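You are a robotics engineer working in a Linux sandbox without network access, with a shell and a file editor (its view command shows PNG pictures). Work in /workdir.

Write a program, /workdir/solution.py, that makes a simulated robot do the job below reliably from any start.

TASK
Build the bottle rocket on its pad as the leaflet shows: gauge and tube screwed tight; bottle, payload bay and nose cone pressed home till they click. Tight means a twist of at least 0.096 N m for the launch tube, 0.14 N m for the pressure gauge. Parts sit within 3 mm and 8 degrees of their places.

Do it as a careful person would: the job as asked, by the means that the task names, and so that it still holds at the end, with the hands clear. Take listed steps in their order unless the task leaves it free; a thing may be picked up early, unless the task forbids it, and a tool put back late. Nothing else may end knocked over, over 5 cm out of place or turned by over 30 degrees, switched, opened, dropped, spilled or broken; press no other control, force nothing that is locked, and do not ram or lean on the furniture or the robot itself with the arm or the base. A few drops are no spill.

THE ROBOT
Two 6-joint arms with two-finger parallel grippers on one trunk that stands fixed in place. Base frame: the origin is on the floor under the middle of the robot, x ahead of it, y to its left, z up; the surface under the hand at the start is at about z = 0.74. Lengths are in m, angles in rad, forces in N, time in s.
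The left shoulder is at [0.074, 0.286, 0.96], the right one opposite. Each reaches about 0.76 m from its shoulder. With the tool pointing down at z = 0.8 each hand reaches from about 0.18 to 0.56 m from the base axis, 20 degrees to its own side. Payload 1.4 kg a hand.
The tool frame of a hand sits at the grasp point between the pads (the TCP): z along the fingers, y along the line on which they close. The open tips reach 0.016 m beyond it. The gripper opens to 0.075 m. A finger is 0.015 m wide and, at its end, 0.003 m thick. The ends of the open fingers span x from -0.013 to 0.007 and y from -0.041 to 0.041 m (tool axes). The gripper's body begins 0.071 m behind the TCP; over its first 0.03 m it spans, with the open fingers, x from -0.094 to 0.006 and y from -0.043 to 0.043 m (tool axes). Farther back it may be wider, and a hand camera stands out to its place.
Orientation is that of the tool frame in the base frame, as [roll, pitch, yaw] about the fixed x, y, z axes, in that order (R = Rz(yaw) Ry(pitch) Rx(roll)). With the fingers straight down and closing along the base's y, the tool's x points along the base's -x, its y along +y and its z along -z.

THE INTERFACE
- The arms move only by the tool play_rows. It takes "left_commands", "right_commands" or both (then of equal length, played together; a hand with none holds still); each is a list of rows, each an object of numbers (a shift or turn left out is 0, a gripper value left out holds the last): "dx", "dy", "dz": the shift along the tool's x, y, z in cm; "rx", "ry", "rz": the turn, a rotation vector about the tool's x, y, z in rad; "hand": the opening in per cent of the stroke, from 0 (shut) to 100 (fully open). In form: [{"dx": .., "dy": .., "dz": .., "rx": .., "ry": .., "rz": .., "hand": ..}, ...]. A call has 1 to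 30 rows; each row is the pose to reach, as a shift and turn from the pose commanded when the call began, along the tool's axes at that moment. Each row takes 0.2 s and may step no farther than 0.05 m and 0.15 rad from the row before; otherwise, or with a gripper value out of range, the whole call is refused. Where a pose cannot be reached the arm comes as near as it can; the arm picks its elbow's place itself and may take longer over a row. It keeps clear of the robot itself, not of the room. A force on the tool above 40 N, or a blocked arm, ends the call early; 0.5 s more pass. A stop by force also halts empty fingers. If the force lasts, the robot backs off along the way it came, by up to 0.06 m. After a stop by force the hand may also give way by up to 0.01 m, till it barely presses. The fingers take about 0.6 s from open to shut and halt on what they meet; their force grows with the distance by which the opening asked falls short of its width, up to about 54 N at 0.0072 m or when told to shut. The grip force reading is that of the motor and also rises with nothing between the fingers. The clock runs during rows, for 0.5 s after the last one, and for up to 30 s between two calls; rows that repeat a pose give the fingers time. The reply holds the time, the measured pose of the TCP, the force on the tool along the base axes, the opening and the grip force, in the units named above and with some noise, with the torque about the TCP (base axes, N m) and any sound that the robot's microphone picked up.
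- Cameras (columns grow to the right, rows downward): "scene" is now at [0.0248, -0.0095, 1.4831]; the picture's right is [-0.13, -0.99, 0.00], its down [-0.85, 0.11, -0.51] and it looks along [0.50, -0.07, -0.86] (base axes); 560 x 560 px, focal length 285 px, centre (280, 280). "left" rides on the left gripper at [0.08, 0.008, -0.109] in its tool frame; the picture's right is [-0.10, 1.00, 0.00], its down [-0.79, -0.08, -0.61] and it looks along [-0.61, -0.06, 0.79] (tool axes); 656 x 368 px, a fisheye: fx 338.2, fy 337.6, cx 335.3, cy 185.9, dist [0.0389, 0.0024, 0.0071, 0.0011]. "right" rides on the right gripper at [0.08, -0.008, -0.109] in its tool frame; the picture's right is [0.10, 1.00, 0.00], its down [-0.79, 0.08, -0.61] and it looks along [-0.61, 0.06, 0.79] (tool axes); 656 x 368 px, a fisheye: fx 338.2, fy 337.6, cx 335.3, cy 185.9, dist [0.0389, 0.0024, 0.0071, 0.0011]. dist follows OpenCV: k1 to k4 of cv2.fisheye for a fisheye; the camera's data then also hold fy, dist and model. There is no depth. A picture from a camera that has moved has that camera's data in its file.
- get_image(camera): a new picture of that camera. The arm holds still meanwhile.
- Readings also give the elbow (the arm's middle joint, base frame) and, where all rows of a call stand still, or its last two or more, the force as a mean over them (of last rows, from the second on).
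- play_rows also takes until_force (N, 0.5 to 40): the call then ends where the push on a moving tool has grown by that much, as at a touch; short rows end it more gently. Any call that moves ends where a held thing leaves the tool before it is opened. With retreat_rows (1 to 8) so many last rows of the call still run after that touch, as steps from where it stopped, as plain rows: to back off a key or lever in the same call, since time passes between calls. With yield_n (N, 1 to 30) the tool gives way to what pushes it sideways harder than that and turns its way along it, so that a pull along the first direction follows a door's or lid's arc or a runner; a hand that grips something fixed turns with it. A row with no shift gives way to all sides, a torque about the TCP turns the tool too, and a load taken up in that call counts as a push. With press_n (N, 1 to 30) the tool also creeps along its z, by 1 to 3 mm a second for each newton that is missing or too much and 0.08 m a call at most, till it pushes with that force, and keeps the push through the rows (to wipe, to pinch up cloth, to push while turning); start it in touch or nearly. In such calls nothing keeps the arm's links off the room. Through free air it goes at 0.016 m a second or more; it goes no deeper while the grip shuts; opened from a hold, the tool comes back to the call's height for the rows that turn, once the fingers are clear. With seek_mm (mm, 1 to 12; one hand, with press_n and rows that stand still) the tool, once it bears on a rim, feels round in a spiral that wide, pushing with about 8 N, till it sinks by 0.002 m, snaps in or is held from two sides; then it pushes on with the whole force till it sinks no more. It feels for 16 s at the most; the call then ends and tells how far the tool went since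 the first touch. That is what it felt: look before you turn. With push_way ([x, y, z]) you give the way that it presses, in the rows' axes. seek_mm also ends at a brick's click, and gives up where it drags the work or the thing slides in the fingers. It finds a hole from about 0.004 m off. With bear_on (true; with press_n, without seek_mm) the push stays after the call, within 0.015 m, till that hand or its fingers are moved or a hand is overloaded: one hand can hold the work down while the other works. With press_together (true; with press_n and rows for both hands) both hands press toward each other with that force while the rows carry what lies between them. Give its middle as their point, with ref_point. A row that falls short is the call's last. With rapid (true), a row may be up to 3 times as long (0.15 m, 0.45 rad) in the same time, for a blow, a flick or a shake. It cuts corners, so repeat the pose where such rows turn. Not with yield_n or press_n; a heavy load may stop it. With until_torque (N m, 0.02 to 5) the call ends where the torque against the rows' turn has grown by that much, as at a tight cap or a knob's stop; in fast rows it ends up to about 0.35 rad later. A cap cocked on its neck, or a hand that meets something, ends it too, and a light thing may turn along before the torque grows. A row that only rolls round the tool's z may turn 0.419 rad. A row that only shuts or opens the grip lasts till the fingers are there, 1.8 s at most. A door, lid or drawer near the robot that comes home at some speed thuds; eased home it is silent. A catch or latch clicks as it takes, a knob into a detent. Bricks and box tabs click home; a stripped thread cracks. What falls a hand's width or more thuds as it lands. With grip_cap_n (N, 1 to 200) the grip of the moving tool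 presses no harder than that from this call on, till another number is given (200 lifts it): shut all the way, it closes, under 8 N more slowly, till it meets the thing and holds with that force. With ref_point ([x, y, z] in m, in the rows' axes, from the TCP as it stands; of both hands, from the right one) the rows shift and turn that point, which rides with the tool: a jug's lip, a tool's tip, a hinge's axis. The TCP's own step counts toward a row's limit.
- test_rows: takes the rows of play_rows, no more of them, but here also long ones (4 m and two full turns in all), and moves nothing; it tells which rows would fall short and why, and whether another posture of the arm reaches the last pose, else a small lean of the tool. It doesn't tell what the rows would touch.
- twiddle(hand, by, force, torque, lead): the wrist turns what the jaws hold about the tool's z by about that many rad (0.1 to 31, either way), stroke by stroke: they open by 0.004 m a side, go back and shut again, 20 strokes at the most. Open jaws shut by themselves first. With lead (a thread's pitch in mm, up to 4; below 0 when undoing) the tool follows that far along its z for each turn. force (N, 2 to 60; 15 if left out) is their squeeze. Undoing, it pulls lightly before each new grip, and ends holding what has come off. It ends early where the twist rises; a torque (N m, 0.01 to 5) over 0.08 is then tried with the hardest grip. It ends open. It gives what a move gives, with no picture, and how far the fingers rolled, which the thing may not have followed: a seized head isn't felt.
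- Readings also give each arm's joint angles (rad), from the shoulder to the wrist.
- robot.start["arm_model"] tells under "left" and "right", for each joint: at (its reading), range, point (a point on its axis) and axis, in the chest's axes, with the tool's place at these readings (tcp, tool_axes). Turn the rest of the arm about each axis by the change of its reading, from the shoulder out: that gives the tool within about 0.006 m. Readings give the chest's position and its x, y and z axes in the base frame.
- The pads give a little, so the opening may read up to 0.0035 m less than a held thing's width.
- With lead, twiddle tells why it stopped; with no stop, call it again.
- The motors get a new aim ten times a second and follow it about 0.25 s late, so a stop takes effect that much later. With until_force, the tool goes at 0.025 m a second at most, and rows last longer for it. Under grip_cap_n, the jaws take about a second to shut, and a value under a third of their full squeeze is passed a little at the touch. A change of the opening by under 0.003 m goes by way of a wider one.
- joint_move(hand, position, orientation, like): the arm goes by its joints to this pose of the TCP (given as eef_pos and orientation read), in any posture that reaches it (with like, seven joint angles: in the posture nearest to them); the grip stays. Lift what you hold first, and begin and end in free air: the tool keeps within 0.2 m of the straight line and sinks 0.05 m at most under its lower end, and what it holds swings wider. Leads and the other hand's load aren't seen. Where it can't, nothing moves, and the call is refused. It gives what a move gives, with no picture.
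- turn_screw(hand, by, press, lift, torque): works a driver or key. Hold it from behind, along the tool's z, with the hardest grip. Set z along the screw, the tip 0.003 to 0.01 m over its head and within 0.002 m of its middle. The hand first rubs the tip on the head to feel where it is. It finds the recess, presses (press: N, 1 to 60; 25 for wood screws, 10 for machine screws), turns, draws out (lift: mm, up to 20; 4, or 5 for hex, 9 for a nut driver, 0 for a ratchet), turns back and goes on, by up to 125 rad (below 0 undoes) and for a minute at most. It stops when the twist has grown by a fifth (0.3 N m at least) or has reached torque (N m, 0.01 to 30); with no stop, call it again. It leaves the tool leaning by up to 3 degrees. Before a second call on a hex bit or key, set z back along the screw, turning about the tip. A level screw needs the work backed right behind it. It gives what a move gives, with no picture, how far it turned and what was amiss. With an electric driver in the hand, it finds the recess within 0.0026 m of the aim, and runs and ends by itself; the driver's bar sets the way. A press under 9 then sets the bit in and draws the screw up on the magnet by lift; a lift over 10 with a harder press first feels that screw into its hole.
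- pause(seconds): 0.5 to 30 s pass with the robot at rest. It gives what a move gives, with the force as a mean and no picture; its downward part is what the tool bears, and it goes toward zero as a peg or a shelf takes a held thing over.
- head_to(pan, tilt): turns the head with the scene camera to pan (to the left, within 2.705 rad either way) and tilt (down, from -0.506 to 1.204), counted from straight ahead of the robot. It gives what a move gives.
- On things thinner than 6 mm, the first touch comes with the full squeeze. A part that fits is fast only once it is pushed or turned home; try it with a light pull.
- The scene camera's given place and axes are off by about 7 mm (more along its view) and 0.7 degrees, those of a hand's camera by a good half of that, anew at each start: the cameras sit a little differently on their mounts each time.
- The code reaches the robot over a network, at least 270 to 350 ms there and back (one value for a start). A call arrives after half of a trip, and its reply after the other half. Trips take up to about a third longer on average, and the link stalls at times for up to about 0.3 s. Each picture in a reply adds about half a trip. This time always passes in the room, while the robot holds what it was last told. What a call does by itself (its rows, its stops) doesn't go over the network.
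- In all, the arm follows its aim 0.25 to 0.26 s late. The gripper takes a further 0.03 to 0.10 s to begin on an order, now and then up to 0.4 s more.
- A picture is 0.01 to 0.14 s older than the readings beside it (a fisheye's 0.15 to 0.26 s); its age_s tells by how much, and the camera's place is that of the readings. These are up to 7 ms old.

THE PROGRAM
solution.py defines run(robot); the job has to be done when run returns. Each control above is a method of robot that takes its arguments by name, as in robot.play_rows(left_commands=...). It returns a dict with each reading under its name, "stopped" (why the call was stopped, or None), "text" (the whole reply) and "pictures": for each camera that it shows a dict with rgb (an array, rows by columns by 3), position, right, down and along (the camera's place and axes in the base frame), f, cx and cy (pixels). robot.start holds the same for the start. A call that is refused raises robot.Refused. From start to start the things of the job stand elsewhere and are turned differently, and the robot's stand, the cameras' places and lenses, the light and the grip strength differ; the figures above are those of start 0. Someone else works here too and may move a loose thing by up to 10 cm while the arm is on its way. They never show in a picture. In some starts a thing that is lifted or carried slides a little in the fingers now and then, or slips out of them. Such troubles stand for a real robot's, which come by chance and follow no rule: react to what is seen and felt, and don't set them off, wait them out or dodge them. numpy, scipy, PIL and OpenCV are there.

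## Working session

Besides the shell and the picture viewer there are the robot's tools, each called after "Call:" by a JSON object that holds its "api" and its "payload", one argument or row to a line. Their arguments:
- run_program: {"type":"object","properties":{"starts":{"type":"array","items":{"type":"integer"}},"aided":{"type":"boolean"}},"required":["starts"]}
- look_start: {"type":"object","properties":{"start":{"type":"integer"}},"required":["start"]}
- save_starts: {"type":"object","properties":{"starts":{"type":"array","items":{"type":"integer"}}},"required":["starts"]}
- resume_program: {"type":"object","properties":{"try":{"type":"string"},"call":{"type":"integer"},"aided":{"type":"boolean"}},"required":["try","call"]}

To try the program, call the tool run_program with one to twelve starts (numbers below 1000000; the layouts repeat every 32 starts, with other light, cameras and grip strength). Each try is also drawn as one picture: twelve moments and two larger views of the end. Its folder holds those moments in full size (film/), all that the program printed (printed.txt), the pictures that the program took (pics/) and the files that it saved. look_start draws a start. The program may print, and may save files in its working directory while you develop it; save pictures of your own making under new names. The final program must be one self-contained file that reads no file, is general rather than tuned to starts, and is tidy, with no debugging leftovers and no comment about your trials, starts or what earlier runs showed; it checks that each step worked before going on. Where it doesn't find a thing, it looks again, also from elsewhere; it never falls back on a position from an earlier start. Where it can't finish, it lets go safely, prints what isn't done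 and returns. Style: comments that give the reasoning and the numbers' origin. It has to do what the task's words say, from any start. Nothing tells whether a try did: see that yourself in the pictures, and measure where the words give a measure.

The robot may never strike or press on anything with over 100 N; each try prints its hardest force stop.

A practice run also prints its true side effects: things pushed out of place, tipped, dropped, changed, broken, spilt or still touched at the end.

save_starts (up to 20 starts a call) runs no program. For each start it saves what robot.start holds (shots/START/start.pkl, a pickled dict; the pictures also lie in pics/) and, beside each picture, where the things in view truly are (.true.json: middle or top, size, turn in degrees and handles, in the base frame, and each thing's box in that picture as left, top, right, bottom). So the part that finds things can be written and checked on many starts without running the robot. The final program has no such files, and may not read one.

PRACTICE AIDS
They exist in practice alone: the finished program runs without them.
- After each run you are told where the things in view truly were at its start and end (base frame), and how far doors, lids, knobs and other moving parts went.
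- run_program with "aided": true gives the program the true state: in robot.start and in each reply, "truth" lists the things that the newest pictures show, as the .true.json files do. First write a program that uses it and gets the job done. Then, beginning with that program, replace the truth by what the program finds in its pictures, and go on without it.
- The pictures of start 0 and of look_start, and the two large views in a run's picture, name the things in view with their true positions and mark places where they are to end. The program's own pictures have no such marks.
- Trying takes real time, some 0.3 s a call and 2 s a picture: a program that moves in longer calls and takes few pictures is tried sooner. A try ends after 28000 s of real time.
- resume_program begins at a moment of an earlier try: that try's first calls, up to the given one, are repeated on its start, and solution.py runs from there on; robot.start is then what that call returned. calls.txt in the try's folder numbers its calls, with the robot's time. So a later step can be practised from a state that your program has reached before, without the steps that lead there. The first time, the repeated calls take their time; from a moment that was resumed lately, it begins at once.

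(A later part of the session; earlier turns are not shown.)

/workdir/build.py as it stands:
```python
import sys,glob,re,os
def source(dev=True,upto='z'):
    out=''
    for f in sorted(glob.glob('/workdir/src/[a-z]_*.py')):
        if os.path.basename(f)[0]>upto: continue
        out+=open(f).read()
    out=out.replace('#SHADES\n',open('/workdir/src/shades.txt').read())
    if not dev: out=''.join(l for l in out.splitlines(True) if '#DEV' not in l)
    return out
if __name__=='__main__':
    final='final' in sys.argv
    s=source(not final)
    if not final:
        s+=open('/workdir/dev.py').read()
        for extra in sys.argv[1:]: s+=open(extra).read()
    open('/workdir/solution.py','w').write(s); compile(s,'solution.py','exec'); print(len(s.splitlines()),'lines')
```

```bash
cd /workdir && cat src/h_space.py src/d_arm_model.py
```

```text
# ---------------------------------------------------------------------------
# Keeping clear of things
# ---------------------------------------------------------------------------

ROOMY = 0.035       # clearances are not told apart beyond this
STROKE = 0.075      # the gripper's full opening


def finger_balls():
    """Balls (x, y, z, radius) that fill the finger on the +y side."""
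    balls = []
    for z in (13.7, 8, 1, -7, -15, -24, -34, -45, -55):
        front, back, inner, outer, thin = (np.interp(-z, -FINGER[:, 0], c) for c in FINGER.T[1:])
        for share in np.linspace(0, 1, math.ceil((front - back) / (9 - min(z, 0) / 8)) + 1):
            r = (outer + share * (thin - outer) - inner) / 2
            balls.append((front - r + share * (back - front + 2 * r), inner + r, z, r))
    return np.array(balls) * MM


FINGER_BALLS = finger_balls()
# The gripper's body, its motor, the camera and its stalk; all are 4 mm larger than life.
BODY_BALLS = np.array(
    [(x, y, -84, 22) for x in (-78, -56, -32, -10) for y in (-38, -13, 13, 38)]
    + [(-44, 0, z, 42) for z in (-125, -160)] + [(80, y, -110, 19) for y in (-7, 7)]
    + [(x, 0, -128 + x / 5, 12) for x in (5, 25, 45, 62)]) * MM


def hand_balls(gap, load=np.zeros((0, 4))):
    """The hand's balls and those of its load, for an opening or for each of a stack of openings."""
    balls = np.vstack([BODY_BALLS, load, FINGER_BALLS, FINGER_BALLS * [1, -1, 1, 1]])
    side = np.repeat([0, 0.5, -0.5], [len(BODY_BALLS) + len(load), len(FINGER_BALLS), len(FINGER_BALLS)])
    return balls + np.multiply.outer(gap, np.outer(side, [0, 1, 0, 0]))


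def link_balls(points):
    """Balls along the forearm and the wrist."""
    share = np.linspace(0, 1, 6)[:, None]
    line = points[..., 2:3, :] * (1 - share) + points[..., 3:4, :] * share
    line = np.concatenate([line, points[..., 4:5, :]], -2)
    return np.concatenate([line, np.full(line.shape[:-1] + (1,), 0.055)], -1)


def placed(T, balls):
    centres = carry(T, balls[..., :3])
    return np.concatenate([centres, np.broadcast_to(balls[..., 3:], centres.shape[:-1] + (1,))], -1)


def room_between(a, b):
    """The narrowest gap between two sets of balls."""
    return (cdist(a[:, :3], b[:, :3]) - a[:, 3:] - b[:, 3]).min()


class Space:
    """What one arm has to keep clear of."""

    def __init__(self, world, arm, ignore=(), loaded=False, other_arm=True):
        self.arm = arm
        self.solids = [(inv(t.pose()), t.shape) for t in world.things if t.known()
                       and not any(t.rides_on(n) for n in (*ignore, arm))] + [(np.eye(4), TRUNK)]
        self.load = np.vstack([np.zeros((0, 4))] + [np.pad(carry(t.local, t.shape.skin), ((0, 0), (0, 1)))
                                                    for t in world.things if loaded and t.parent is arm])
        other = world.arms[world.arms[0] is arm]
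        self.other = np.vstack([link_balls(other.points), placed(other.tool, BODY_BALLS[::3]),
                                [[*other.tool[:3, 3], 0.05]]]) if other_arm else np.zeros((0, 4))

    def clearance(self, q, gap, grazing=False):
        """How far the arm stays from everything, for each of a stack of joint readings.

        With grazing, the fingertips may come down to the table."""
        points, _, tool = self.arm.chain(q)
        balls = np.concatenate([link_balls(points), placed(tool, hand_balls(gap, self.load))], 1)
        centres, radii = balls[..., :3].reshape(-1, 3), balls[..., 3].ravel()
        room = centres[:, 2] - radii - TABLE
        if grazing:
            room[(radii < 0.005) & (room > -0.0015)] += 0.01
        room = np.minimum(room, ROOMY)
        for T, shape in self.solids:
            middle = carry(inv(T), shape.centre)
            near = np.flatnonzero(centres[:, 2] - radii < middle[2] + shape.radius + ROOMY)
            near = near[norm(centres[near] - middle) - radii[near] < shape.radius + ROOMY]
            if len(near):
                room[near] = np.minimum(room[near], shape.distance(carry(T, centres[near])) - radii[near])
        room = room.reshape(len(q), -1).min(1)
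        # The robot's own guard against meeting itself takes the gripper's body to be 15 mm larger still.
        body = placed(tool, BODY_BALLS).reshape(-1, 4)
        room = np.minimum(room, (TRUNK.distance(body[:, :3]) - body[:, 3] - 0.012).reshape(len(q), -1).min(1))
        coarse = balls[:, ::3]
        if len(self.other):
            apart = norm(coarse[:, :, None, :3] - self.other[:, :3]) - self.other[:, 3] - 0.02
            room = np.minimum(room, (apart.min(2) - coarse[..., 3]).min(1))
        # The arm's own foot is a column 0.05 m in radius under its shoulder.
        camera = carry(tool, BODY_BALLS[18, :3]) - shoulder(self.arm.side)
        return np.minimum(room, np.where(camera[:, 2] < 0.08, norm(camera[:, :2]) - 0.07, ROOMY))

    def sweep(self, a, b):
        """Joint readings from a to b, close enough together for nothing to slip between them."""
        return np.linspace(a, b, 2 + int(self.length(a, b) / 0.008))

    @staticmethod
    def length(a, b):
        """About how far the hand's farthest point goes; the figures are each joint's lever."""
        return norm((a - b) * [0.5, 0.5, 0.4, 0.24, 0.18, 0.12])

    def stops(self, start, goal):
        """Where a path may turn: above and behind both of its ends, and high over the table."""
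        arm, poses = self.arm, []
        for q in (start, goal):
            T = arm.chain(q)[2]
            back, home = -T[:3, 2], -level(q[0])
            poses += [shifted(T, way * far) for far in (0.03, 0.07, 0.13, 0.2)
                      for way in (UP, back, unit(UP + home), unit(UP + 3 * home))]
        for bearing in np.linspace(start[0], goal[0], 3):
            poses += [frame(shoulder(arm.side) + out * level(bearing) + up * UP, pointing(bearing, tilt))
                      for out, up, tilt in ((0.3, 0, 0.1), (0.45, 0.03, 0.55), (0.33, 0.17, 0.5),
                                            (0.48, 0.17, 0.9))]
        stops = arm.solve(np.array(poses))
        return np.vstack([start, goal, stops[slack(stops) > 0.03]])

    def path(self, goal, gap):
        """The shortest way by some stops that keeps clear, as closely spaced joint readings."""
        stops = self.stops(self.arm.q, goal)
        ends, at_ends = self.arm.chain(stops[:2])[2][:, :3, 3], self.clearance(stops[:2], gap)

        def spare(q, wanted):
            """Near its ends a path can't be asked for more room than the ends have."""
            away = norm(self.arm.chain(q)[2][:, None, :3, 3] - ends)
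            asked = at_ends - 0.0015 + wanted * 10 * np.maximum(away - 0.05, 0)
            return self.clearance(q, gap) - np.minimum(wanted, asked.min(1))

        for wanted in (0.025, 0.008):
            cost = self.length(stops[:, None], stops) + 0.03
            bad = spare(stops, wanted) < 0
            cost[bad] = cost[:, bad] = 0
            proved = set()
            for _ in range(120):
                _, before = dijkstra(cost, indices=1, return_predecessors=True)
                if before[0] < 0:
                    break
                route = [0]
                while route[-1] != 1:
                    route.append(before[route[-1]])
                legs = list(zip(route, route[1:]))
                for i, j in legs:
                    if (i, j) not in proved and spare(self.sweep(stops[i], stops[j]), wanted).min() < 0:
                        cost[i, j] = cost[j, i] = 0
                        break
                    proved.add((i, j))
                else:
                    return np.vstack([self.sweep(stops[i], stops[j])[1:] for i, j in legs])
        raise Trouble(f'no clear way for the {self.arm.name} arm')


# ---------------------------------------------------------------------------
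# The arms' kinematics
# ---------------------------------------------------------------------------

# Link lengths and joint ranges are those of robot.start["arm_model"]. The angles here are the
# right arm's six moving joints; the left arm is the same arm on the other side.
DOWN = np.diag([-1.0, 1.0, -1.0])
UPPER_ARM, FOREARM, WRIST_LINK = 0.264, np.array([0.245, 0, 0.06]), 0.074
WRIST = np.array([-0.044, 0, -0.1663])      # where the last two axes meet, in the tool's frame
# The elbow is kept from straightening fully, and from folding the hand into the upper arm.
JOINT_LOW = np.array([-1.9, -1.51, 0.36, -1.51, 0.35, -2.03])
JOINT_HIGH = np.array([1.9, 2.03, 2.66, 1.51, 2.79, 2.03])


def shoulder(side):
    return np.array([0.06, 0.3 * side, 0.96])


def pointing(yaw, tilt):
    """The tool's axes with the fingers leaning from straight down by tilt, toward yaw."""
    return rot_z(yaw) @ rot_y(-tilt) @ DOWN


def forward(side, q):
    """A point on each joint's axis, these axes, and the tool's pose."""
    q = np.moveaxis(q, -1, 0)
    R0 = rot_z(q[0])
    R1, R2 = R0 @ rot_y(q[1]), R0 @ rot_y(q[1] + q[2] - TURN / 4)
    R3 = R0 @ rot_y(q[1] + q[2] + q[3] - TURN / 2)
    R4 = R3 @ rot_x(TURN / 4 - q[4])
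    R5 = R4 @ rot_z(-q[5]) @ DOWN
    links = [shoulder(side) + 0 * R0[..., 0], 0.02 * R0[..., 0], UPPER_ARM * R1[..., 2],
             R2 @ FOREARM, -WRIST_LINK * R3[..., 2], 0 * R0[..., 0]]
    points = np.cumsum(np.stack(links, -2), -2)
    axes = np.stack([R0[..., 2], R0[..., 1], R0[..., 1], R0[..., 1], -R3[..., 0], R5[..., 2]], -2)
    return points, axes, frame(points[..., 5, :] - R5 @ WRIST, R5)


def inverse(side, T):
    """The joint angles for a pose of the tool; out of reach, the elbow comes out straight."""
    wrist = carry(T, WRIST) - shoulder(side)
    q0 = heading(wrist)
    M = rot_z(-q0) @ T[..., :3, :3] @ DOWN
    pitch = np.arctan2(M[..., 0, 2], M[..., 2, 2])
    aside = -np.arcsin(np.clip(M[..., 1, 2], -1, 1))
    N = rot_x(-aside) @ rot_y(-pitch) @ M
    out = norm(wrist[..., :2]) - 0.02 + WRIST_LINK * np.sin(pitch)
    high = wrist[..., 2] + WRIST_LINK * np.cos(pitch)
    a, b = UPPER_ARM, norm(FOREARM)
    bend = np.arccos(np.clip((out ** 2 + high ** 2 - a * a - b * b) / (2 * a * b), -1, 1))
    q1 = np.arctan2(out, high) - np.arctan2(b * np.sin(bend), a + b * np.cos(bend))
    q2 = bend + math.atan2(FOREARM[2], FOREARM[0])
    return np.stack([q0, q1, q2, pitch - q1 - q2 + TURN / 2, TURN / 4 - aside,
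                     -heading(N[..., 0])], -1)


def slack(q):
    """How far the nearest joint is from the end of its range."""
    return np.minimum(q - JOINT_LOW, JOINT_HIGH - q).min(-1)


def weight_torques(q):
    """Roughly the torques, in N m, that the arm's own weight puts on joints 1 to 4."""
    _, q1, q2, q3, q4, _ = np.moveaxis(q, -1, 0)
    pitch = q1 + q2 + q3 - TURN / 2
    third = -np.sin(pitch) * (0.8 + 0.53 * np.sin(q4))
    second = third + 17.6 * (FOREARM[0] * np.sin(q1 + q2) - FOREARM[2] * np.cos(q1 + q2))
    return np.stack([second + 7.5 * np.sin(q1), second, third,
                     0.53 * np.cos(pitch) * np.cos(q4)], -1)
```

```bash
cd /workdir && cat src/j_plan.py
```

```text
# ---------------------------------------------------------------------------
# Choosing grips, and routes for a thing that one grip can't take all the way
# ---------------------------------------------------------------------------

@dataclass
class Grip:
    pose: np.ndarray    # the tool in the thing's frame
    point: np.ndarray   # the middle between the pads, in the thing's frame
    width: float        # the opening that is read when the thing is held
    opening: float      # the opening with which the fingers pass over it
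    back: float         # how far the tool draws back along its z to be clear of it
    cost: float


# Where each kind is best held, in mm: the point's x and height, the way that the tool leans
# (degrees), how far toward the fingertips the point lies from the TCP, the least height of the tips
# (they stay over the table and over the rim of what the part sinks into), the part's width there,
# and the lean that suits best.
HOLDS = dict(
    gauge=[(0, 22, 0, 5, 9, 40, 10)],
    tube=[(0, 80, 0, 3, 60, 20, 10)],
    seal=[(0, 4, 0, 12, 0.5, 33, 10)],
    collar=[(0, 40, 0, 3, 20, 48, 15)],
    can=[(0, 52, 45, 4, 30, 61, 20)],
    fin=[(30, 42, 180, 3, 20, 4, 30), (38, 34, 180, 6, 20, 4, -10), (27, 40, 0, 3, 20, 4, -40)],
    bottle=[(0, 115, 0, 3, 80, 52, 30)],
    bay=[(0, 14, 0, 5, 3, 60, 15)],
    ballast=[(0, 13.5, 0, 12.5, 10.3, 43, 10)],
    chute=[(0, 22, 0, 5, 9, 27, 15)],
    nose=[(0, 36, 0, 8, 12, 59, 20)])
# Other places by which a part can be held if it has fallen or is hard to get at: the point's x and
# height, the axes of a tool that would come straight down there, and the width.
ODD_HOLDS = dict(
    gauge=[(0, z, DOWN, width) for z, width in ((17, 40), (25, 40), (6, 23))],
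    tube=[(0, z, DOWN, 20) for z in (25, 47, 75)],
    seal=[(0, z, DOWN, 33) for z in (3, 5)],
    collar=[(0, z, DOWN, 48) for z in (12, 26, 41)],
    can=[(0, z, rot_z(45 * DEG) @ DOWN, 61) for z in (9, 31, 55)],
    fin=[(22, 30, DOWN, 4), (42, 18, DOWN, 4), (27.5, 8, rot_z(TURN / 4) @ DOWN, 55),
         (27.5, 16, rot_z(TURN / 4) @ DOWN, 55), (6, 32, rot_x(TURN / 4), 64)],
    bottle=[(0, z, DOWN, 52) for z in (72, 95, 120)],
    bay=[(0, z, DOWN, width) for z, width in ((6, 60), (19, 60), (29, 52))],
    ballast=[(0, z, DOWN, 43) for z in (4, 9, 14)],
    chute=[(0, z, DOWN, 27) for z in (8, 17, 26)],
    nose=[(0, z, DOWN, 59) for z in (10, 26, 42)])
# Where a fingertip can be put into a part to draw it along: how far on this side of its axis, and how high.
HOLLOWS = dict(seal=(0, 0.005), ballast=(0.003, 0.016), bay=(0.012, 0.029))
# The squeeze in N: gentle for what is hollow or soft, hard for the thin tube that has to be screwed.
SQUEEZE = dict(gauge=20, tube=45, seal=4, collar=10, can=15, fin=20, bottle=12, bay=20, ballast=20,
               chute=10, nose=15)


def tried_grip(kind, pose, point, width, spare, cost):
    """A list with that grip, if the hand then touches the thing with its pads alone."""
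    shape = SHAPES[kind]
    balls = placed(pose, hand_balls(min(width + 3, 1.1 * width) * MM))
    back = np.clip(0.028 - carry(inv(pose), shape.corners)[:, 2].min(), 0.04, 0.085)
    # The pads give by about 1 mm, and the bottle a little itself. The seal is squeezed by 1.9 mm:
    # at 0.44 N a mm that holds it, yet leaves it round enough to pass over the tube.
    read = width - dict(bottle=3, seal=1.9, fin=0.4, tube=2).get(kind, 0.8)
    grip = Grip(pose, point, read * MM, min((width + spare) * MM, STROKE), back, cost)
    return [grip] if (shape.distance(balls[:, :3]) - balls[:, 3]).min() > 0 else []


@functools.cache
def good_grips(kind):
    grips = []
    tips = np.array([(x, 0, FINGER[0, 0]) for x in FINGER[0, 1:3]]) * MM
    for (x, z, facing, depth, lowest, width, best), tilt in itertools.product(HOLDS[kind], range(-40, 71, 10)):
        # A shallow grip is taken nearer to the corner of the tips that hangs lowest.
        within = np.array([4 * math.sin(tilt * DEG) * (depth > 10), 0, depth]) * MM
        point = np.array([x, 0, z]) * MM
        pose = frame(point, pointing(facing * DEG, tilt * DEG)) @ frame(-within)
        pose[2, 3] += max(0, lowest * MM - carry(pose, tips)[:, 2].min())
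        grips += tried_grip(kind, pose, point, width, 16, min(0.5 * ((tilt - best) / 40) ** 2, 1.5))
    return grips


@functools.cache
def odd_grips(kind):
    """Grips from all sides, out to the very tips; a round part holds even a little short of its middle."""
    grips = []
    for (x, z, axes, width), tilt in itertools.product(ODD_HOLDS[kind], range(-175, 181, 5)):
        pads = [(0, 4, 0), (0, 9, 0.3), (0, 12.5, 0.8), (4, 13, 1.2), (-3.5, 13, 1.2)]
        if kind != 'fin' and 30 < tilt < 70:
            pads += [(aside, 15 + 0.08 * width, 3) for aside in (-4, 0)]
        point = np.array([x, 0, z]) * MM
        off_centre = norm(point - SHAPES[kind].centre) / 0.04
        for aside, depth, cost in pads * (tilt % 15 == 0 or 40 < tilt < 60):
            pose = frame(point, axes @ rot_y(tilt * DEG)) @ frame([-aside * MM, 0, -depth * MM])
            grips += tried_grip(kind, pose, point, width, 9, 1.5 + cost + off_centre)
    return grips


def likenesses(kind):
    """The turns about its own axis that make no difference to a thing."""
    return np.arange(0, TURN, dict(fin=TURN, can=TURN / 4).get(kind, SPIN_STEP))


SPIN_STEP = 10 * DEG
LIFT = 0.03         # takes any part out of its holder


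@dataclass
class Fit:
    """How a part goes onto its base. Heights are those of its foot over its seat, in m."""
    mouth: float        # where the close fit begins
    clear: float        # where it is above everything
    play: float         # how far off it may be at the mouth and still go in
    rests: float = 0    # where the hand leaves off lowering it
    push: float = 3     # the force, in N, with which it is pressed down there
    shove: float = 4    # the force with which it is helped on if it sticks before that
    snaps: bool = False

    def gate(self):
        """The height at which the part has to be in line."""
        return self.clear if self.clear < self.mouth + 0.01 else self.mouth


SET_DOWN, INTO_RACK = Fit(0.011, 0.004, 0.004, push=1), Fit(0.009, 0.009, 0.0015, push=1)
HOVER = 0.018
COCKED = 6 * DEG    # the task allows 8 degrees


@dataclass
class Station:
    """A pose in which a thing is taken or left, and what that costs with each arm and grip."""
    pose: np.ndarray
    cost: np.ndarray    # by arm and grip
    spin: np.ndarray    # by arm and grip: the best turn of the thing about its own axis
    base: Thing = None  # what it rests on there
    fit: Fit = None
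    giver: Arm = None   # for a station in the air: the arm that hands the thing to the other
    turn: float = 0     # how far the base has to be turned first


class Router:
    """Plans how one thing gets from where it is to where it belongs."""

    def __init__(self, world, thing, held_by=None, odd=False):
        """held_by is the grip in which the thing is now. With odd, odd grips may be used to take it."""
        self.world, self.thing, self.in_hand = world, thing, bool(held_by)
        extra = []
        if held_by:
            extra = [dataclasses.replace(held_by, pose=inv(thing.local), cost=0)]
        elif odd:
            self.grips = odd_grips(thing.kind)
            costs = self.source().cost + [grip.cost for grip in self.grips]
            best = {}       # for each arm and each way of the tool
            for arm, i in zip(*np.unravel_index(np.argsort(costs, None)[:np.isfinite(costs).sum()], costs.shape)):
                best.setdefault((arm, *self.grips[i].pose[:3, 1:3].ravel().round(2)), i)
            extra = [self.grips[i] for i in set(best.values())]
        self.grips = good_grips(thing.kind) + extra

    def costs(self, poses, rise):
        """What it costs each arm to hold the thing at some poses with each grip, to draw back from
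        there, and to lift it. The cost grows from 0 as a joint nears its end or the hand an obstacle."""
        grips = self.grips
        tools = poses[..., None, :, :] @ np.array([grip.pose for grip in grips])
        back = tools @ frame([[0, 0, -grip.back] for grip in grips])
        gaps = np.broadcast_to([grip.opening for grip in grips], tools.shape[:-2])
        costs = np.full((2, *gaps.shape), np.inf)
        for arm, cost in zip(self.world.arms, costs):
            space = Space(self.world, arm, [self.thing], other_arm=False)
            q = arm.solve(np.array([tools, back, shifted(tools, rise * UP)]))
            # Near a straight elbow, a few mm more of reach take a great deal of its range.
            margin = np.minimum(slack(q), 0.5 * (q[..., 2] - 0.45)).min(0)
            able = (margin > 0.02) & (tools[..., 2, 2] < 0.5)
            if able.any():
                q = q[:, able]
                room = np.min([space.clearance(k, gaps[able], grazing=True) for k in q], 0)
                cost[able] = (np.where(room > 0.001, (np.maximum(0.012 - room, 0) / 0.007) ** 2, np.inf)
                              + (np.maximum(0.3 - margin[able], 0) / 0.2) ** 2
                              + 0.3 * (q[0, :, 4] - TURN / 4) ** 2 + 0.08 * q[0, :, 5] ** 2)
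        # After a setback the costs are shaken up, so that the same thing is not tried over and over.
        setbacks = self.world.setbacks
        return costs + max(setbacks - 1, 0) * np.random.default_rng(setbacks).random(costs.shape)

    def station(self, pose, base=None, fit=SET_DOWN, spins=None, to_turn=False):
        """With to_turn, the hand should be able to go on clockwise from there."""
        spins = likenesses(self.thing.kind) if spins is None else spins
        costs = self.costs(spun(pose, spins), max(LIFT, fit.clear + HOVER))
        if to_turn:
            easy = costs < costs.min((0, 1, 2)) + 3
            run = np.cumprod([np.roll(easy, k, 1) for k in range(1, 16)], 0).sum(0) * SPIN_STEP
            costs += 1.5 / (run + 0.3)
        return Station(pose, costs.min(1), spins[costs.argmin(1)], base, fit)

    def source(self):
        pose = self.thing.pose()
        if self.in_hand:
            cost = np.full((2, len(self.grips)), np.inf)
            cost[self.world.arms.index(self.thing.parent), -1] = 0
            return Station(pose, cost, cost)
        return self.station(pose)

    def spots(self):
        """Some free places on the table, well within the area in which things have stood."""
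        world, thing = self.world, self.thing
        hull = ConvexHull(np.array(world.footprint)).equations
        points = grid(np.subtract(*AREA), (np.array(AREA[1]) / 0.01).astype(int), 0.02).reshape(-1, 2)
        points = points[(points @ hull[:, :2].T + hull[:, 2]).max(1) < 0]
        points = np.c_[points, np.full(len(points), TABLE)]
        solids = Space(world, world.arms[0], [thing]).solids
        room = np.min([shape.distance(carry(T, points + z * UP))
                       for T, shape in solids for z in (0.01, 0.06)], 0)
        spots = []
        for i in np.argsort(-np.minimum(room, 0.09) + 0.02 * points[:, 0]):
            if room[i] > thing.shape.high[0] + 0.02 and all(norm(points[i] - p) > 0.055 for p in spots):
                spots.append(points[i])
        return spots[:24]

    def relays(self):
        """Ever more places where the thing might be set down for a new grip."""
        world, kind = self.world, self.thing.kind
        yield []
        if kind == 'fin':
            rack = world.parts['rack']
            taken = [fin.place() for fin in world.fins if fin.known() and fin.parent not in world.arms]
            yield [self.station(T, rack, INTO_RACK) for T in rack.pose() @ np.array(RACK_SLOTS)
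                   if all(norm(T[:3, 3] - p) > 0.02 for p in taken)]
        spots, step = self.spots(), dict(fin=45, can=30).get(kind, 360)
        spins = likenesses(kind)[::1 if step < 360 else 2]
        yield [self.station(frame(p, rot_z(yaw * DEG)), spins=spins)
               for p in spots for yaw in range(0, 90 if kind == 'can' else 360, step)]
        arms = np.arange(2)[:, None] + np.zeros(len(self.grips))
        yield [Station(None, np.where(arms == i, HANDOVER_COST, np.inf), arms * 0, giver=arm)
               for i, arm in enumerate(world.arms)]

    def route(self, goals):
        """The first leg of the cheapest route to one of some stations."""
        stations = [self.source(), *goals]
        for more in self.relays():
            stations += more
            leg = self.first_leg(stations, len(goals))
            if leg.cost < 2 * LEG_COST + 1.5:
                return leg
        while leg.end and leg.end.giver:
            leg.meeting = self.meeting(leg.arm, leg.grip, leg.then)
            if leg.meeting:
                break
            leg.end.cost[self.world.arms.index(leg.arm), [grip is leg.grip for grip in self.grips]] = np.inf
            leg = self.first_leg(stations, len(goals))
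        return leg

    def first_leg(self, stations, goals):
        """Of the cheapest route from the first station to one of the next so many."""
        price = np.array([grip.cost / 2 for grip in self.grips])
        only_good = np.where(np.arange(len(price)) < len(good_grips(self.thing.kind)), 0, np.inf)
        arrive = np.float32([station.cost + price for station in stations])
        leave = np.float32([np.where(self.world.arms[0] is s.giver, [[np.inf], [0]], [[0], [np.inf]]) + price
                            if s.giver else s.cost + price for s in stations])
        leave[1:] += only_good
        legs = np.array([(arrive + cost).min((1, 2)) for cost in leave]) + LEG_COST
        legs[1:1 + goals] = np.inf
        total, before = dijkstra(np.where(legs < np.inf, legs, 0), indices=0, return_predecessors=True)
        stops = [1 + total[1:1 + goals].argmin()]
        if total[stops[0]] == np.inf:
            return Leg(np.inf)
        while before[stops[0]]:
            stops.insert(0, before[stops[0]])
        at = np.unravel_index((leave[0] + arrive[stops[0]]).argmin(), leave[0].shape)
        end, then, goal = (stations[stop] for stop in (stops[0], stops[:2][-1], stops[-1]))
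        return Leg(total[stops[-1]], self.world.arms[at[0]], self.grips[at[1]], stations[0].spin[at],
                   end, end.spin[at], then, goal)

    def meeting(self, giver, held_by, then):
        """How an arm can hand the thing to the other, for the way on to a station: the pose of the
        giver's tool, and the taker's grip with its turn about the thing's axis. None if it can't."""
        taker = self.world.arms[self.world.arms[0] is giver]
        theirs = placed(held_by.pose, hand_balls(np.array([held_by.width, held_by.opening])))
        theirs = np.vstack([*theirs, theirs[1] - [*held_by.pose[:3, 2] * 0.02, 0]])
        takes = []
        for grip, onward in zip(good_grips(self.thing.kind), then.cost[self.world.arms.index(taker)]):
            for spin in likenesses(self.thing.kind)[::3 if self.thing.kind != 'can' else 1] if onward < np.inf else ():
                pose = spun(np.eye(4), spin) @ grip.pose
                own = np.vstack([placed(pose @ frame([0, 0, -back]), hand_balls(gap))
                                 for back, gap in ((0, grip.width), (0, grip.opening), (0.02, grip.opening))])
                room = room_between(own, theirs)
                if room > 0.002:
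                    takes.append((grip, spin, inv(held_by.pose) @ pose,
                                  grip.cost + onward + (max(0.012 - room, 0) / 0.007) ** 2))
        if not takes:
            return None
        tools = np.array([frame(place, pointing(-giver.side * yaw * DEG, tilt * DEG) @ rot_z(roll * DEG))
                          for place in MEETING_PLACES for yaw in (20, 45, 70, 95) for tilt in (15, 40, 65, 90)
                          for roll in range(-120, 121, 30)])
        q = giver.solve(tools)
        tools, q = tools[slack(q) > 0.15], q[slack(q) > 0.15]
        meets = tools[:, None] @ np.array([take[2] for take in takes])
        r = taker.solve(np.array([meets, meets @ frame([0, 0, -0.08])]))
        margin = np.minimum(slack(r).min(0), slack(q)[:, None])
        costs = (np.where(margin > 0.1, (np.maximum(0.5 - margin, 0) / 0.3) ** 2, np.inf)
                 + [take[3] for take in takes] + 5 * tools[:, None, 2, 3])
        spaces = [Space(self.world, arm, [self.thing], other_arm=False) for arm in (giver, taker)]
        for i, j in zip(*np.unravel_index(np.argsort(costs, None)[:min(np.isfinite(costs).sum(), 300)], costs.shape)):
            links = link_balls(giver.chain(q[i])[0]), link_balls(taker.chain(r[0, i, j])[0])
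            hands = placed(tools[i], BODY_BALLS), placed(meets[i, j], BODY_BALLS)
            if min(spaces[0].clearance(q[i:i + 1], STROKE).min(), spaces[1].clearance(r[:, i, j], STROKE).min(),
                   room_between(np.vstack([links[0], hands[0]]), links[1]),
                   room_between(links[0], hands[1])) > 0.02:
                return tools[i], *takes[j][:2]
        return None

    def hook(self):
        """How best to put the shut fingertips into a low, hollow part and draw it toward a shoulder:
        the arm, the tool's pose in the thing's frame, and the pull. None if there is no way."""
        world, thing, options = self.world, self.thing, []
        yaw, tilt, roll = np.array(list(itertools.product(
            range(-20, 21, 10), range(38, 72, 3), range(-90, 91, 10)))).T * DEG
        for arm in world.arms:
            bearing = heading(thing.place() - shoulder(arm.side))
            pull, (near, height) = -0.06 * level(bearing), HOLLOWS[thing.kind]
            tools = frame(thing.place() + near * unit(pull) + height * UP,
                          pointing(bearing + yaw, tilt) @ rot_z(roll)) @ frame([0, 0, -FINGER[0, 0] * MM])
            q = arm.solve(np.array([shifted(tools, move) for move in (0 * UP, 0.02 * UP, pull / 2, pull)]))
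            able = np.flatnonzero(slack(q).min(0) > 0.1)
            if len(able) and all(world.free(thing, shifted(thing.pose(), k * pull)) for k in (0.6, 1.2)):
                space = Space(world, arm, [thing], other_arm=False)
                room = np.min([space.clearance(k[able], 0.0, grazing=True) for k in q], 0)
                costs = (np.maximum(0.4 - slack(q).min(0)[able], 0) / 0.2) ** 2 + (np.maximum(0.012 - room, 0) / 0.007) ** 2
                options += [(cost + tilt[i], arm, inv(thing.pose()) @ tools[i], pull)
                            for i, cost in zip(able[room > 0.001], costs[room > 0.001])]
        return min(options, key=first)[1:] if options else None

    def swing(self, angle):
        """How best to take hold of the thing to turn it about its axis: the arm, the grip, the turn
        of the thing at which to begin, and how much of angle is done in one stroke."""
        thing, step = self.thing, math.copysign(SPIN_STEP, angle)
        around = np.arange(0, TURN, SPIN_STEP)
        costs = self.costs(spun(thing.pose(), around), 0)
        starts = np.rint(likenesses(thing.kind) / SPIN_STEP).astype(int)
        count = min(math.ceil(angle / step), 18)
        ahead = costs[:, (starts + np.arange(count + 1)[:, None] * int(np.sign(angle))) % len(around)]
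        # What rides on the thing turns with the hand, so it need only be missed at the start.
        riders = self.world.group(thing)[1:]
        for (i, start), (j, grip) in itertools.product(enumerate(starts), enumerate(self.grips * bool(riders))):
            balls = placed(spun(thing.pose(), around[start]) @ grip.pose, hand_balls(grip.opening))
            room = min((r.shape.distance(carry(inv(r.pose()), balls[:, :3])) - balls[:, 3]).min() for r in riders)
            ahead[:, :, i, j] += np.inf if room < 0.001 else (max(0.008 - room, 0) / 0.005) ** 2
        done = np.minimum(np.arange(1, count + 1) * SPIN_STEP, abs(angle))
        worst = np.maximum.accumulate(ahead, 1)[:, 1:]
        total = worst + [grip.cost for grip in self.grips] + (1.5 * min(abs(angle), 3) / done)[:, None, None]
        a, n, i, j = np.unravel_index(total.argmin(), total.shape)
        if total[a, n, i, j] == np.inf:
            raise Trouble(f'no way to turn the {thing.kind}')
        return self.world.arms[a], self.grips[j], around[starts[i]], math.copysign(done[n], angle)


@dataclass
class Leg:
    cost: float             # of the whole route
    arm: Arm = None
    grip: Grip = None
    taken_at: float = 0     # the turn about the thing's own axis with which the grip is taken
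    end: Station = None
    left_at: float = 0      # the same where it is left
    then: Station = None    # the station after that
    goal: Station = None
    meeting: tuple = None   # if the leg ends in the air: see Router.meeting()


LEG_COST, HANDOVER_COST = 2.5, 1.5
MEETING_PLACES = [(x, y, z) for x in (0.33, 0.42) for y in (-0.1, 0.1) for z in (0.93, 1.06)]
```

```bash
cd /workdir && ls runs | tail -14 && cat dev.py && cat body.py | head -60 && cat mv.py && cat off.py
```

```text
033_start1011
034_start41
034_start43
034_start46
034_start49
034_start51
034_start52
034_start53
034_start54
034_start66
034_start71
034_start74
034_start76
035_start0


# ------------------------------- development only -------------------------------
import pickle, time, os, sys, traceback
np.set_printoptions(precision=1, suppress=True, linewidth=220)
NAMES={'launch pad':'pad','neck seal':'seal','release collar':'collar','fin can':'can','rocket fin':'fin','ballast weight':'ballast','rolled parachute':'chute','launch tube':'tube','rocket bottle':'bottle','payload bay':'bay','nose cone':'nose','pressure gauge':'gauge','fin holder':'rack','bottle holder':'stand'}
def snapshot(w):
    M=w.state.members; d=[]
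    for m in M:
        e={k:v for k,v in m.__dict__.items() if k not in('state','parent','shape','robot','fingers','camera','at','seat')}
        if hasattr(m,'parent'): e['parent']=M.index(m.parent) if m.parent else None
        d.append(e)
    return dict(members=d,P=np.float32(w.state.P),colours={M.index(k):v for k,v in w.table_colours.items()},footprint=w.footprint)
def restore(w,s):
    M=w.state.members; w.state.P=np.float64(s['P']); w.table_colours={M[k]:v for k,v in s['colours'].items()}; w.footprint=s['footprint']
    if len(s['members'])<len(M): w.state.P=np.pad(w.state.P,(0,6))
    for m,e in zip(M,s['members']):
        m.__dict__.update(e)
        if isinstance(m,Thing) and 'touched' not in e: m.touched=False
        if isinstance(m,Thing) and 'screwed' not in e: m.screwed=False
        if 'parent' in e: m.parent=None if e['parent'] is None else M[e['parent']]
class Tap:
    def __init__(s,robot,n=0): s.robot=robot; s.start=robot.start; s.Refused=robot.Refused; s.n=n; s.truth=None; s.moves=open('moves.pkl','wb'); s.clock=0
    def __getattr__(s,k):
        def call(**kw):
            if s.n>LIMIT or time.time()-T0>60*MINUTES: raise Enough
            r=getattr(s.robot,k)(**kw); s.n+=1; s.clock=r.get('clock',s.clock)
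            if k=='get_image': s.truth=r.get('truth')
            if r.get('stopped') or r.get('heard') or 'out of reach' in r['text']:
                extra=[l for l in r['text'].split('\n') if not l.startswith(('clock','left_','right_','chest','head','truth','left joints','right joints','stops so far'))]
                note('  >>',' '.join(extra)[:230])
            return r
        return call
TAP=None; RESUME=None; STOP=None
BRIEF=[]; LOG=None; LIMIT=1300; T0=time.time(); MINUTES=45
class Enough(BaseException): pass
def note(*a):
    if LOG is None: return
    s=' '.join(map(str,a)); print(f'[{TAP.n}]',s,file=LOG,flush=True)
    if s.startswith('aligned') and BRIEF: BRIEF[-1]+='+'
    if s.startswith(('===','turn can','askew')): BRIEF.append(f"{TAP.n} {s.replace('=== ','').split(' [')[0]}")
    if s.startswith('TROUBLE'): BRIEF.append(f'{TAP.n} !{s[8:75]}')
_study=World.study
def study(w,picture,camera,focus=(),widely=False):
    if TAP is None: return _study(w,picture,camera,focus,widely)
    pickle.dump(dict(n=TAP.n,world=snapshot(w),pic={k:v for k,v in picture.items() if k!='rgb'},camera=w.state.members.index(camera),focus=[w.state.members.index(t) for t in focus],search=widely,truth=TAP.truth,grip=JOB.grip and JOB.grip.__dict__),LOOKS); LOOKS.flush()
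    t=time.process_time(); had=[x for x in w.things if x.found]; v=_study(w,picture,camera,focus,widely); CPU[0]+=time.process_time()-t
    s=f"look {'scene' if camera is w.head_camera else camera.parent.name[0]}"
    for x in w.things:
        if x in focus or x.found!=(x in had):
            s+=f" | {x.kind}{'' if x.found else ' LOST'} {w.scores.get(x,np.nan):.2f}"
            c=[t for t in TAP.truth or [] if NAMES.get(t['name'])==x.kind]
            if c and x.known():
                p=x.middle()+(x.pose()[:3,0]*.01 if x.kind=='pad' else 0); t=min(c,key=lambda t:norm(p-t['centre'])); e=(p-t['centre'])*1e3
                if x.kind in('pad','rack','stand'): e[2]=0
                s+=f" e{e} t{lean(x.pose())/DEG:.0f}/{t['tilt']}"
    if '|' in s: note(s)
    return v
World.study=study
_play=Arm.play
def play(a,commands,**o):
    r=_play(a,commands,**o)
    if TAP: pickle.dump(dict(n=TAP.n,arm=a.name,rows=len(commands),cmd=commands[-1],read=a.reading,tool=a.tool,q=a.q,lead=a.lead,force=a.force,moment=a.moment,gap=a.gap,opt=o,stopped=a.stopped),TAP.moves); TAP.moves.flush()
    return r
Arm.play=play
def mark(job):
    if TAP: pickle.dump(dict(n=TAP.n,world=snapshot(job.world),grip=job.grip and job.grip.__dict__),MARKS); MARKS.flush(); note('mark')
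def done(job,number,kind): return number-5<4-len(job.free_rails()) if kind=='fin' else job.parts[kind].built
def loadall(fn):
    f=open(fn,'rb'); out=[]
    while True:
        try: out.append(pickle.load(f))
        except EOFError: return out
CPU=[0]
def run(robot):
    global TAP,LOOKS,MARKS,JOB,LOG
    LOG=open('log.txt','w')
    LOOKS=open('looks.pkl','wb'); MARKS=open('marks.pkl','wb'); TAP=Tap(robot,RESUME[1] if RESUME else 0); start=robot.start
    if RESUME:
        import glob
        TAP.start=dict(start,pictures=pickle.load(open('/workdir/shots/0/start.pkl','rb'))['pictures'])
    JOB=job=Job(TAP)
    if RESUME:
        m=[m for f in('looks','marks') for m in loadall(f'/workdir/runs/{RESUME[0]}/{f}.pkl') if m['n']==RESUME[1]][-1]; restore(job.world,m['world']); job.survey=lambda:None; job.grip=m['grip'] and Grip(**m['grip'])
        for t in job.world.things:
            if t.built: t.seat=Seat(t,t.parent,t.local,SET_DOWN)
    try: (STOP or Job.work)(job); job.wind_up()
    except (Trouble,Enough) as e: BRIEF.append('END '+repr(e)); traceback.print_exc(file=LOG)
    except Exception: BRIEF.append(traceback.format_exc()[-500:])
    B=[b for i,b in enumerate(BRIEF) if b.split(' ',1)[-1] not in [x.split(' ',1)[-1] for x in BRIEF[max(0,i-2):i]] or 'fin' in b]
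    LOG.flush(); print('; '.join(B)[-1300:],f'| cpu {time.process_time():.0f} real {(time.time()-T0)/60:.0f} min')
exec(open('/workdir/off.py').read())
def room(m):
    side=1 if m['arm']=='left' else -1; pts,_,T=forward(side,m['q']); b=np.vstack([placed(T,hand_balls(.05)),link_balls(pts)]); d=TRUNK.distance(b[:,:3])-b[:,3]; i=d.argmin()
    return d[i],i,b[i]
rows=[]
for d in sorted(glob.glob('runs/0[23]*')):
    if not os.path.exists(d+'/moves.pkl'): continue
    for m in loadall(d+'/moves.pkl'):
        if 'q' not in m: continue
        r=room(m)
        if m.get('stopped') and 'reach' in str(m['stopped']): print(d[5:],m['n'],m['arm'],'room %.0f'%(r[0]*1e3),r[1],r[2],'tool',m['read'][:3,3],'x',m['read'][:3,0],'q',m['q'])
        elif r[0]<.03: rows.append((round(r[0]*1e3),d[5:],m['n'],r[1],r[2].round(3).tolist()))
for r in sorted(rows)[:25]: print(r)
import sys,pickle,numpy as np
np.set_printoptions(precision=1,suppress=True,linewidth=200)
f=open(f'runs/{sys.argv[1]}/moves.pkl','rb'); lo,hi=map(int,sys.argv[2:4]); o=None
while True:
    try: m=pickle.load(f)
    except EOFError: break
    if lo<=m['n']<=hi and (len(sys.argv)<5 or m['arm'][0]==sys.argv[4]):
        if o is None: o=m['read'][:3,3]
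        print(m['n'],m['arm'][0],m['rows'],'cmd',(m['cmd'][:3,3]-o)*1e3,'read',(m['read'][:3,3]-o)*1e3,'lag',(m['read'][:3,3]-m['cmd'][:3,3])*1e3,'lead',m['lead'][:3]*1e3,'F',m['force'],'gap %.1f'%(m['gap']*1e3))
# offline helpers: exec'd on top of the program's source
import sys,pickle,json,time,os,glob
sys.path.insert(0,'/workdir')
import build as _b
open('/tmp/sol.py','w').write(_b.source(upto=os.environ.get('UPTO','z')))
exec(compile(open('/tmp/sol.py').read(),'/tmp/sol.py','exec'))
from mont import mont
np.set_printoptions(precision=2,suppress=True,linewidth=200)
NAMES={'launch pad':'pad','neck seal':'seal','release collar':'collar','fin can':'can','rocket fin':'fin','ballast weight':'ballast','rolled parachute':'chute','launch tube':'tube','rocket bottle':'bottle','payload bay':'bay','nose cone':'nose','pressure gauge':'gauge','fin holder':'rack','bottle holder':'stand'}
def truepose(t):
    n=NAMES[t['name']]; R=rot_z(t['yaw']*DEG); p=np.array([*t['centre'][:2],t['foot_top_z'][0]])
    if n=='pad': p=p-R@[0.010,0,0]
    if n=='fin': p=p-R@[0.0275,0,0]
    return n,frame(p,R)
def layout(i):
    import tab; T=tab.things(i%32); out={}
    for k,t in T.items():
        if k!='fins': n,P=truepose(t); out[n]=P
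    if 'rack' not in out:
        P=[truepose(t)[1] for t in T['fins']]
        out['rack']=frame([*(np.mean([p[:3,3] for p in P],0)+P[0][:3,0]*.0255)[:2],TABLE],P[0][:3,:3])
    P=out['tube']; out['stand']=frame([*(P[:3,3]-P[:3,0]*.05)[:2],TABLE],P[:3,:3]@rot_z(TURN/2))
    return out
def overlay(w,view,zoom=1,crop=None,gamma=.8):
    im=(255*(np.clip(view.rgb[:,:,::-1],0,255)/255.)**gamma).astype(np.uint8)
    o=np.zeros(2)
    if crop: o=np.array(crop[:2]); im=im[crop[1]:crop[3],crop[0]:crop[2]]
    im=cv2.resize(im,None,fx=zoom,fy=zoom,interpolation=cv2.INTER_CUBIC)
    nodes=[t for t in w.things if t.known()]+(view.camera.parent.fingers if view.camera is not w.head_camera else [])
    for n,(e,c,s) in view.outlines(nodes,w.bodies(view.camera)).items():
        for p,cc in zip(view.project(carry(n.pose(),e[:,:3])),c):
            cv2.circle(im,tuple((((p-o+.5)*zoom-.5)*16).astype(int).tolist()),int(6+4*zoom),(255,255,0) if cc[0]!=cc[1] else (255,0,255),-1,cv2.LINE_AA,4)
    return im
_d=open('/workdir/dev.py').read()
exec(_d[_d.index('def snapshot'):_d.index('class Tap')]); exec(_d[_d.index('def loadall'):_d.index('CPU=[0]')])
from PIL import Image
class FakeRobot:
    def __init__(s,i=0): s.start=pickle.load(open(f'/workdir/shots/{i}/start.pkl','rb'))
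def rundir(r):
    return glob.glob(f'/workdir/runs/{r}')[0] if '_' in str(r) else sorted(glob.glob(f'/workdir/runs/{int(r):03d}_*'))[0]
def newworld():
    r=FakeRobot(); return World(r.start,functools.partial(Arm,r))
def picture(d,l,w):
    cam=w.state.members[l['camera']]; name='scene' if cam is w.head_camera else cam.parent.name
    return dict(l['pic'],rgb=np.array(Image.open(picfiles(d).get(l['n'],f"{d}/pics/000_{name}.png")).convert('RGB'))),cam
@functools.lru_cache(None)
def picfiles(d):
    calls=[int(x.split()[0]) for x in open(d+'/calls.txt') if 'get_image' in x]
    fs=sorted((f for f in glob.glob(d+'/pics/*.png') if not os.path.basename(f).startswith('000')),key=lambda f:int(os.path.basename(f).split('_')[0]))
    return dict(zip(calls[::-1],fs[::-1]))
def replay(d,l,w=None):
    """restore the world before a logged look, and redo it"""
    w=w or newworld(); restore(w,l['world']); p,cam=picture(d,l,w); M=w.state.members
    return w,w.study(p,cam,[M[k] for k in l['focus']],l['search'])
def setread(w,l):
    M=w.state.members
    for a in w.arms:
        e=l['world']['members'][M.index(a)]; T=e['reading']
        a.read({f'{a.name}_eef_pos':T[:3,3],f'{a.name}_orientation':Rotation.from_matrix(T[:3,:3]).as_euler('xyz'),f'{a.name}_finger_gap':e['gap'],f'{a.name}_wrist_force':e['force'],f'{a.name}_moment':e['moment']})
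    w.head.local=l['world']['members'][M.index(w.head)]['local']
def note(*a): pass
def rerun(d,each=None):
    """redo the survey of a run with the present code"""
    L=loadall(d+'/looks.pkl'); r=FakeRobot(); r.head_to=lambda **k:None; j=Job(r); w=j.world; M=w.state.members; it=iter(L); j.views=[]
    for a in w.arms: a.camera.local=L[0]['world']['members'][M.index(a.camera)]['local']
    def look(arm=None,*focus,widely=False):
        l=next(it); setread(w,l); p,cam=picture(d,l,w); v=w.study(p,cam,focus,widely); j.views.append(v)
        if each: each(w,v,l)
        return v
    j.look=j.look_from_above=look; j.travel=j.park=lambda *a,**k:None; j.survey()
    return j
def errors(w,i):
    L=layout(i); out={}
    for k,T in L.items():
        t=w.parts[k]
        out[k]=(t.place()-T[:3,3])*1e3 if t.known() else None
    return out
def load(d):
    i=int(d.split('start')[1]); w=newworld(); restore(w,pickle.load(open(f'/workdir/worlds/{i%32}.pkl','rb'))); V=[]
    for l in loadall(d+'/looks.pkl')[:13]:
        setread(w,l); p,cam=picture(d,l,w); v=View(p,cam,w.posture()); v.read_colours(w.bodies(cam),w.table_colours.get(cam)); V.append(v)
    return i,w,V
def atlook(r,n):
    """a Job whose world is as it was just after the look at call n"""
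    d=rundir(r); l=[l for l in loadall(d+'/looks.pkl') if l['n']==n][0]; j=Job(FakeRobot()); w,v=replay(d,l,j.world); j.view=v
    if l.get('grip'): j.grip=Grip(**l['grip'])
    return j
def show(r,ns,out='v/a.png',cols=2,after=True,zoom=1,crop=None):
    d=rundir(r); L=loadall(d+'/looks.pkl'); ims=[]
    for l in L:
        if l['n'] in ns:
            w,v=replay(d,l); im=overlay(w,v,zoom,crop); im=cv2.resize(im,(656,368)) if im.shape[0]==560 and not crop else im
            cv2.putText(im,str(l['n']),(5,20),0,.6,(0,255,0),2); ims.append(im)
    ims+=[ims[0]*0]*(-len(ims)%cols)
    cv2.imwrite(out,np.vstack([np.hstack(ims[k:k+cols]) for k in range(0,len(ims),cols)]))
def fitted(name):
    d='/workdir/runs/'+name; w=newworld(); restore(w,pickle.load(open(f'/workdir/fitted/{name}.pkl','rb'))); V=[]
    for l in loadall(d+'/looks.pkl')[:13]:
        setread(w,l); p,cam=picture(d,l,w); V.append(View(p,cam,w.posture()))
    return w,V
FITTED=sorted(os.path.basename(f)[:-4] for f in glob.glob('/workdir/fitted/*.pkl'))
```

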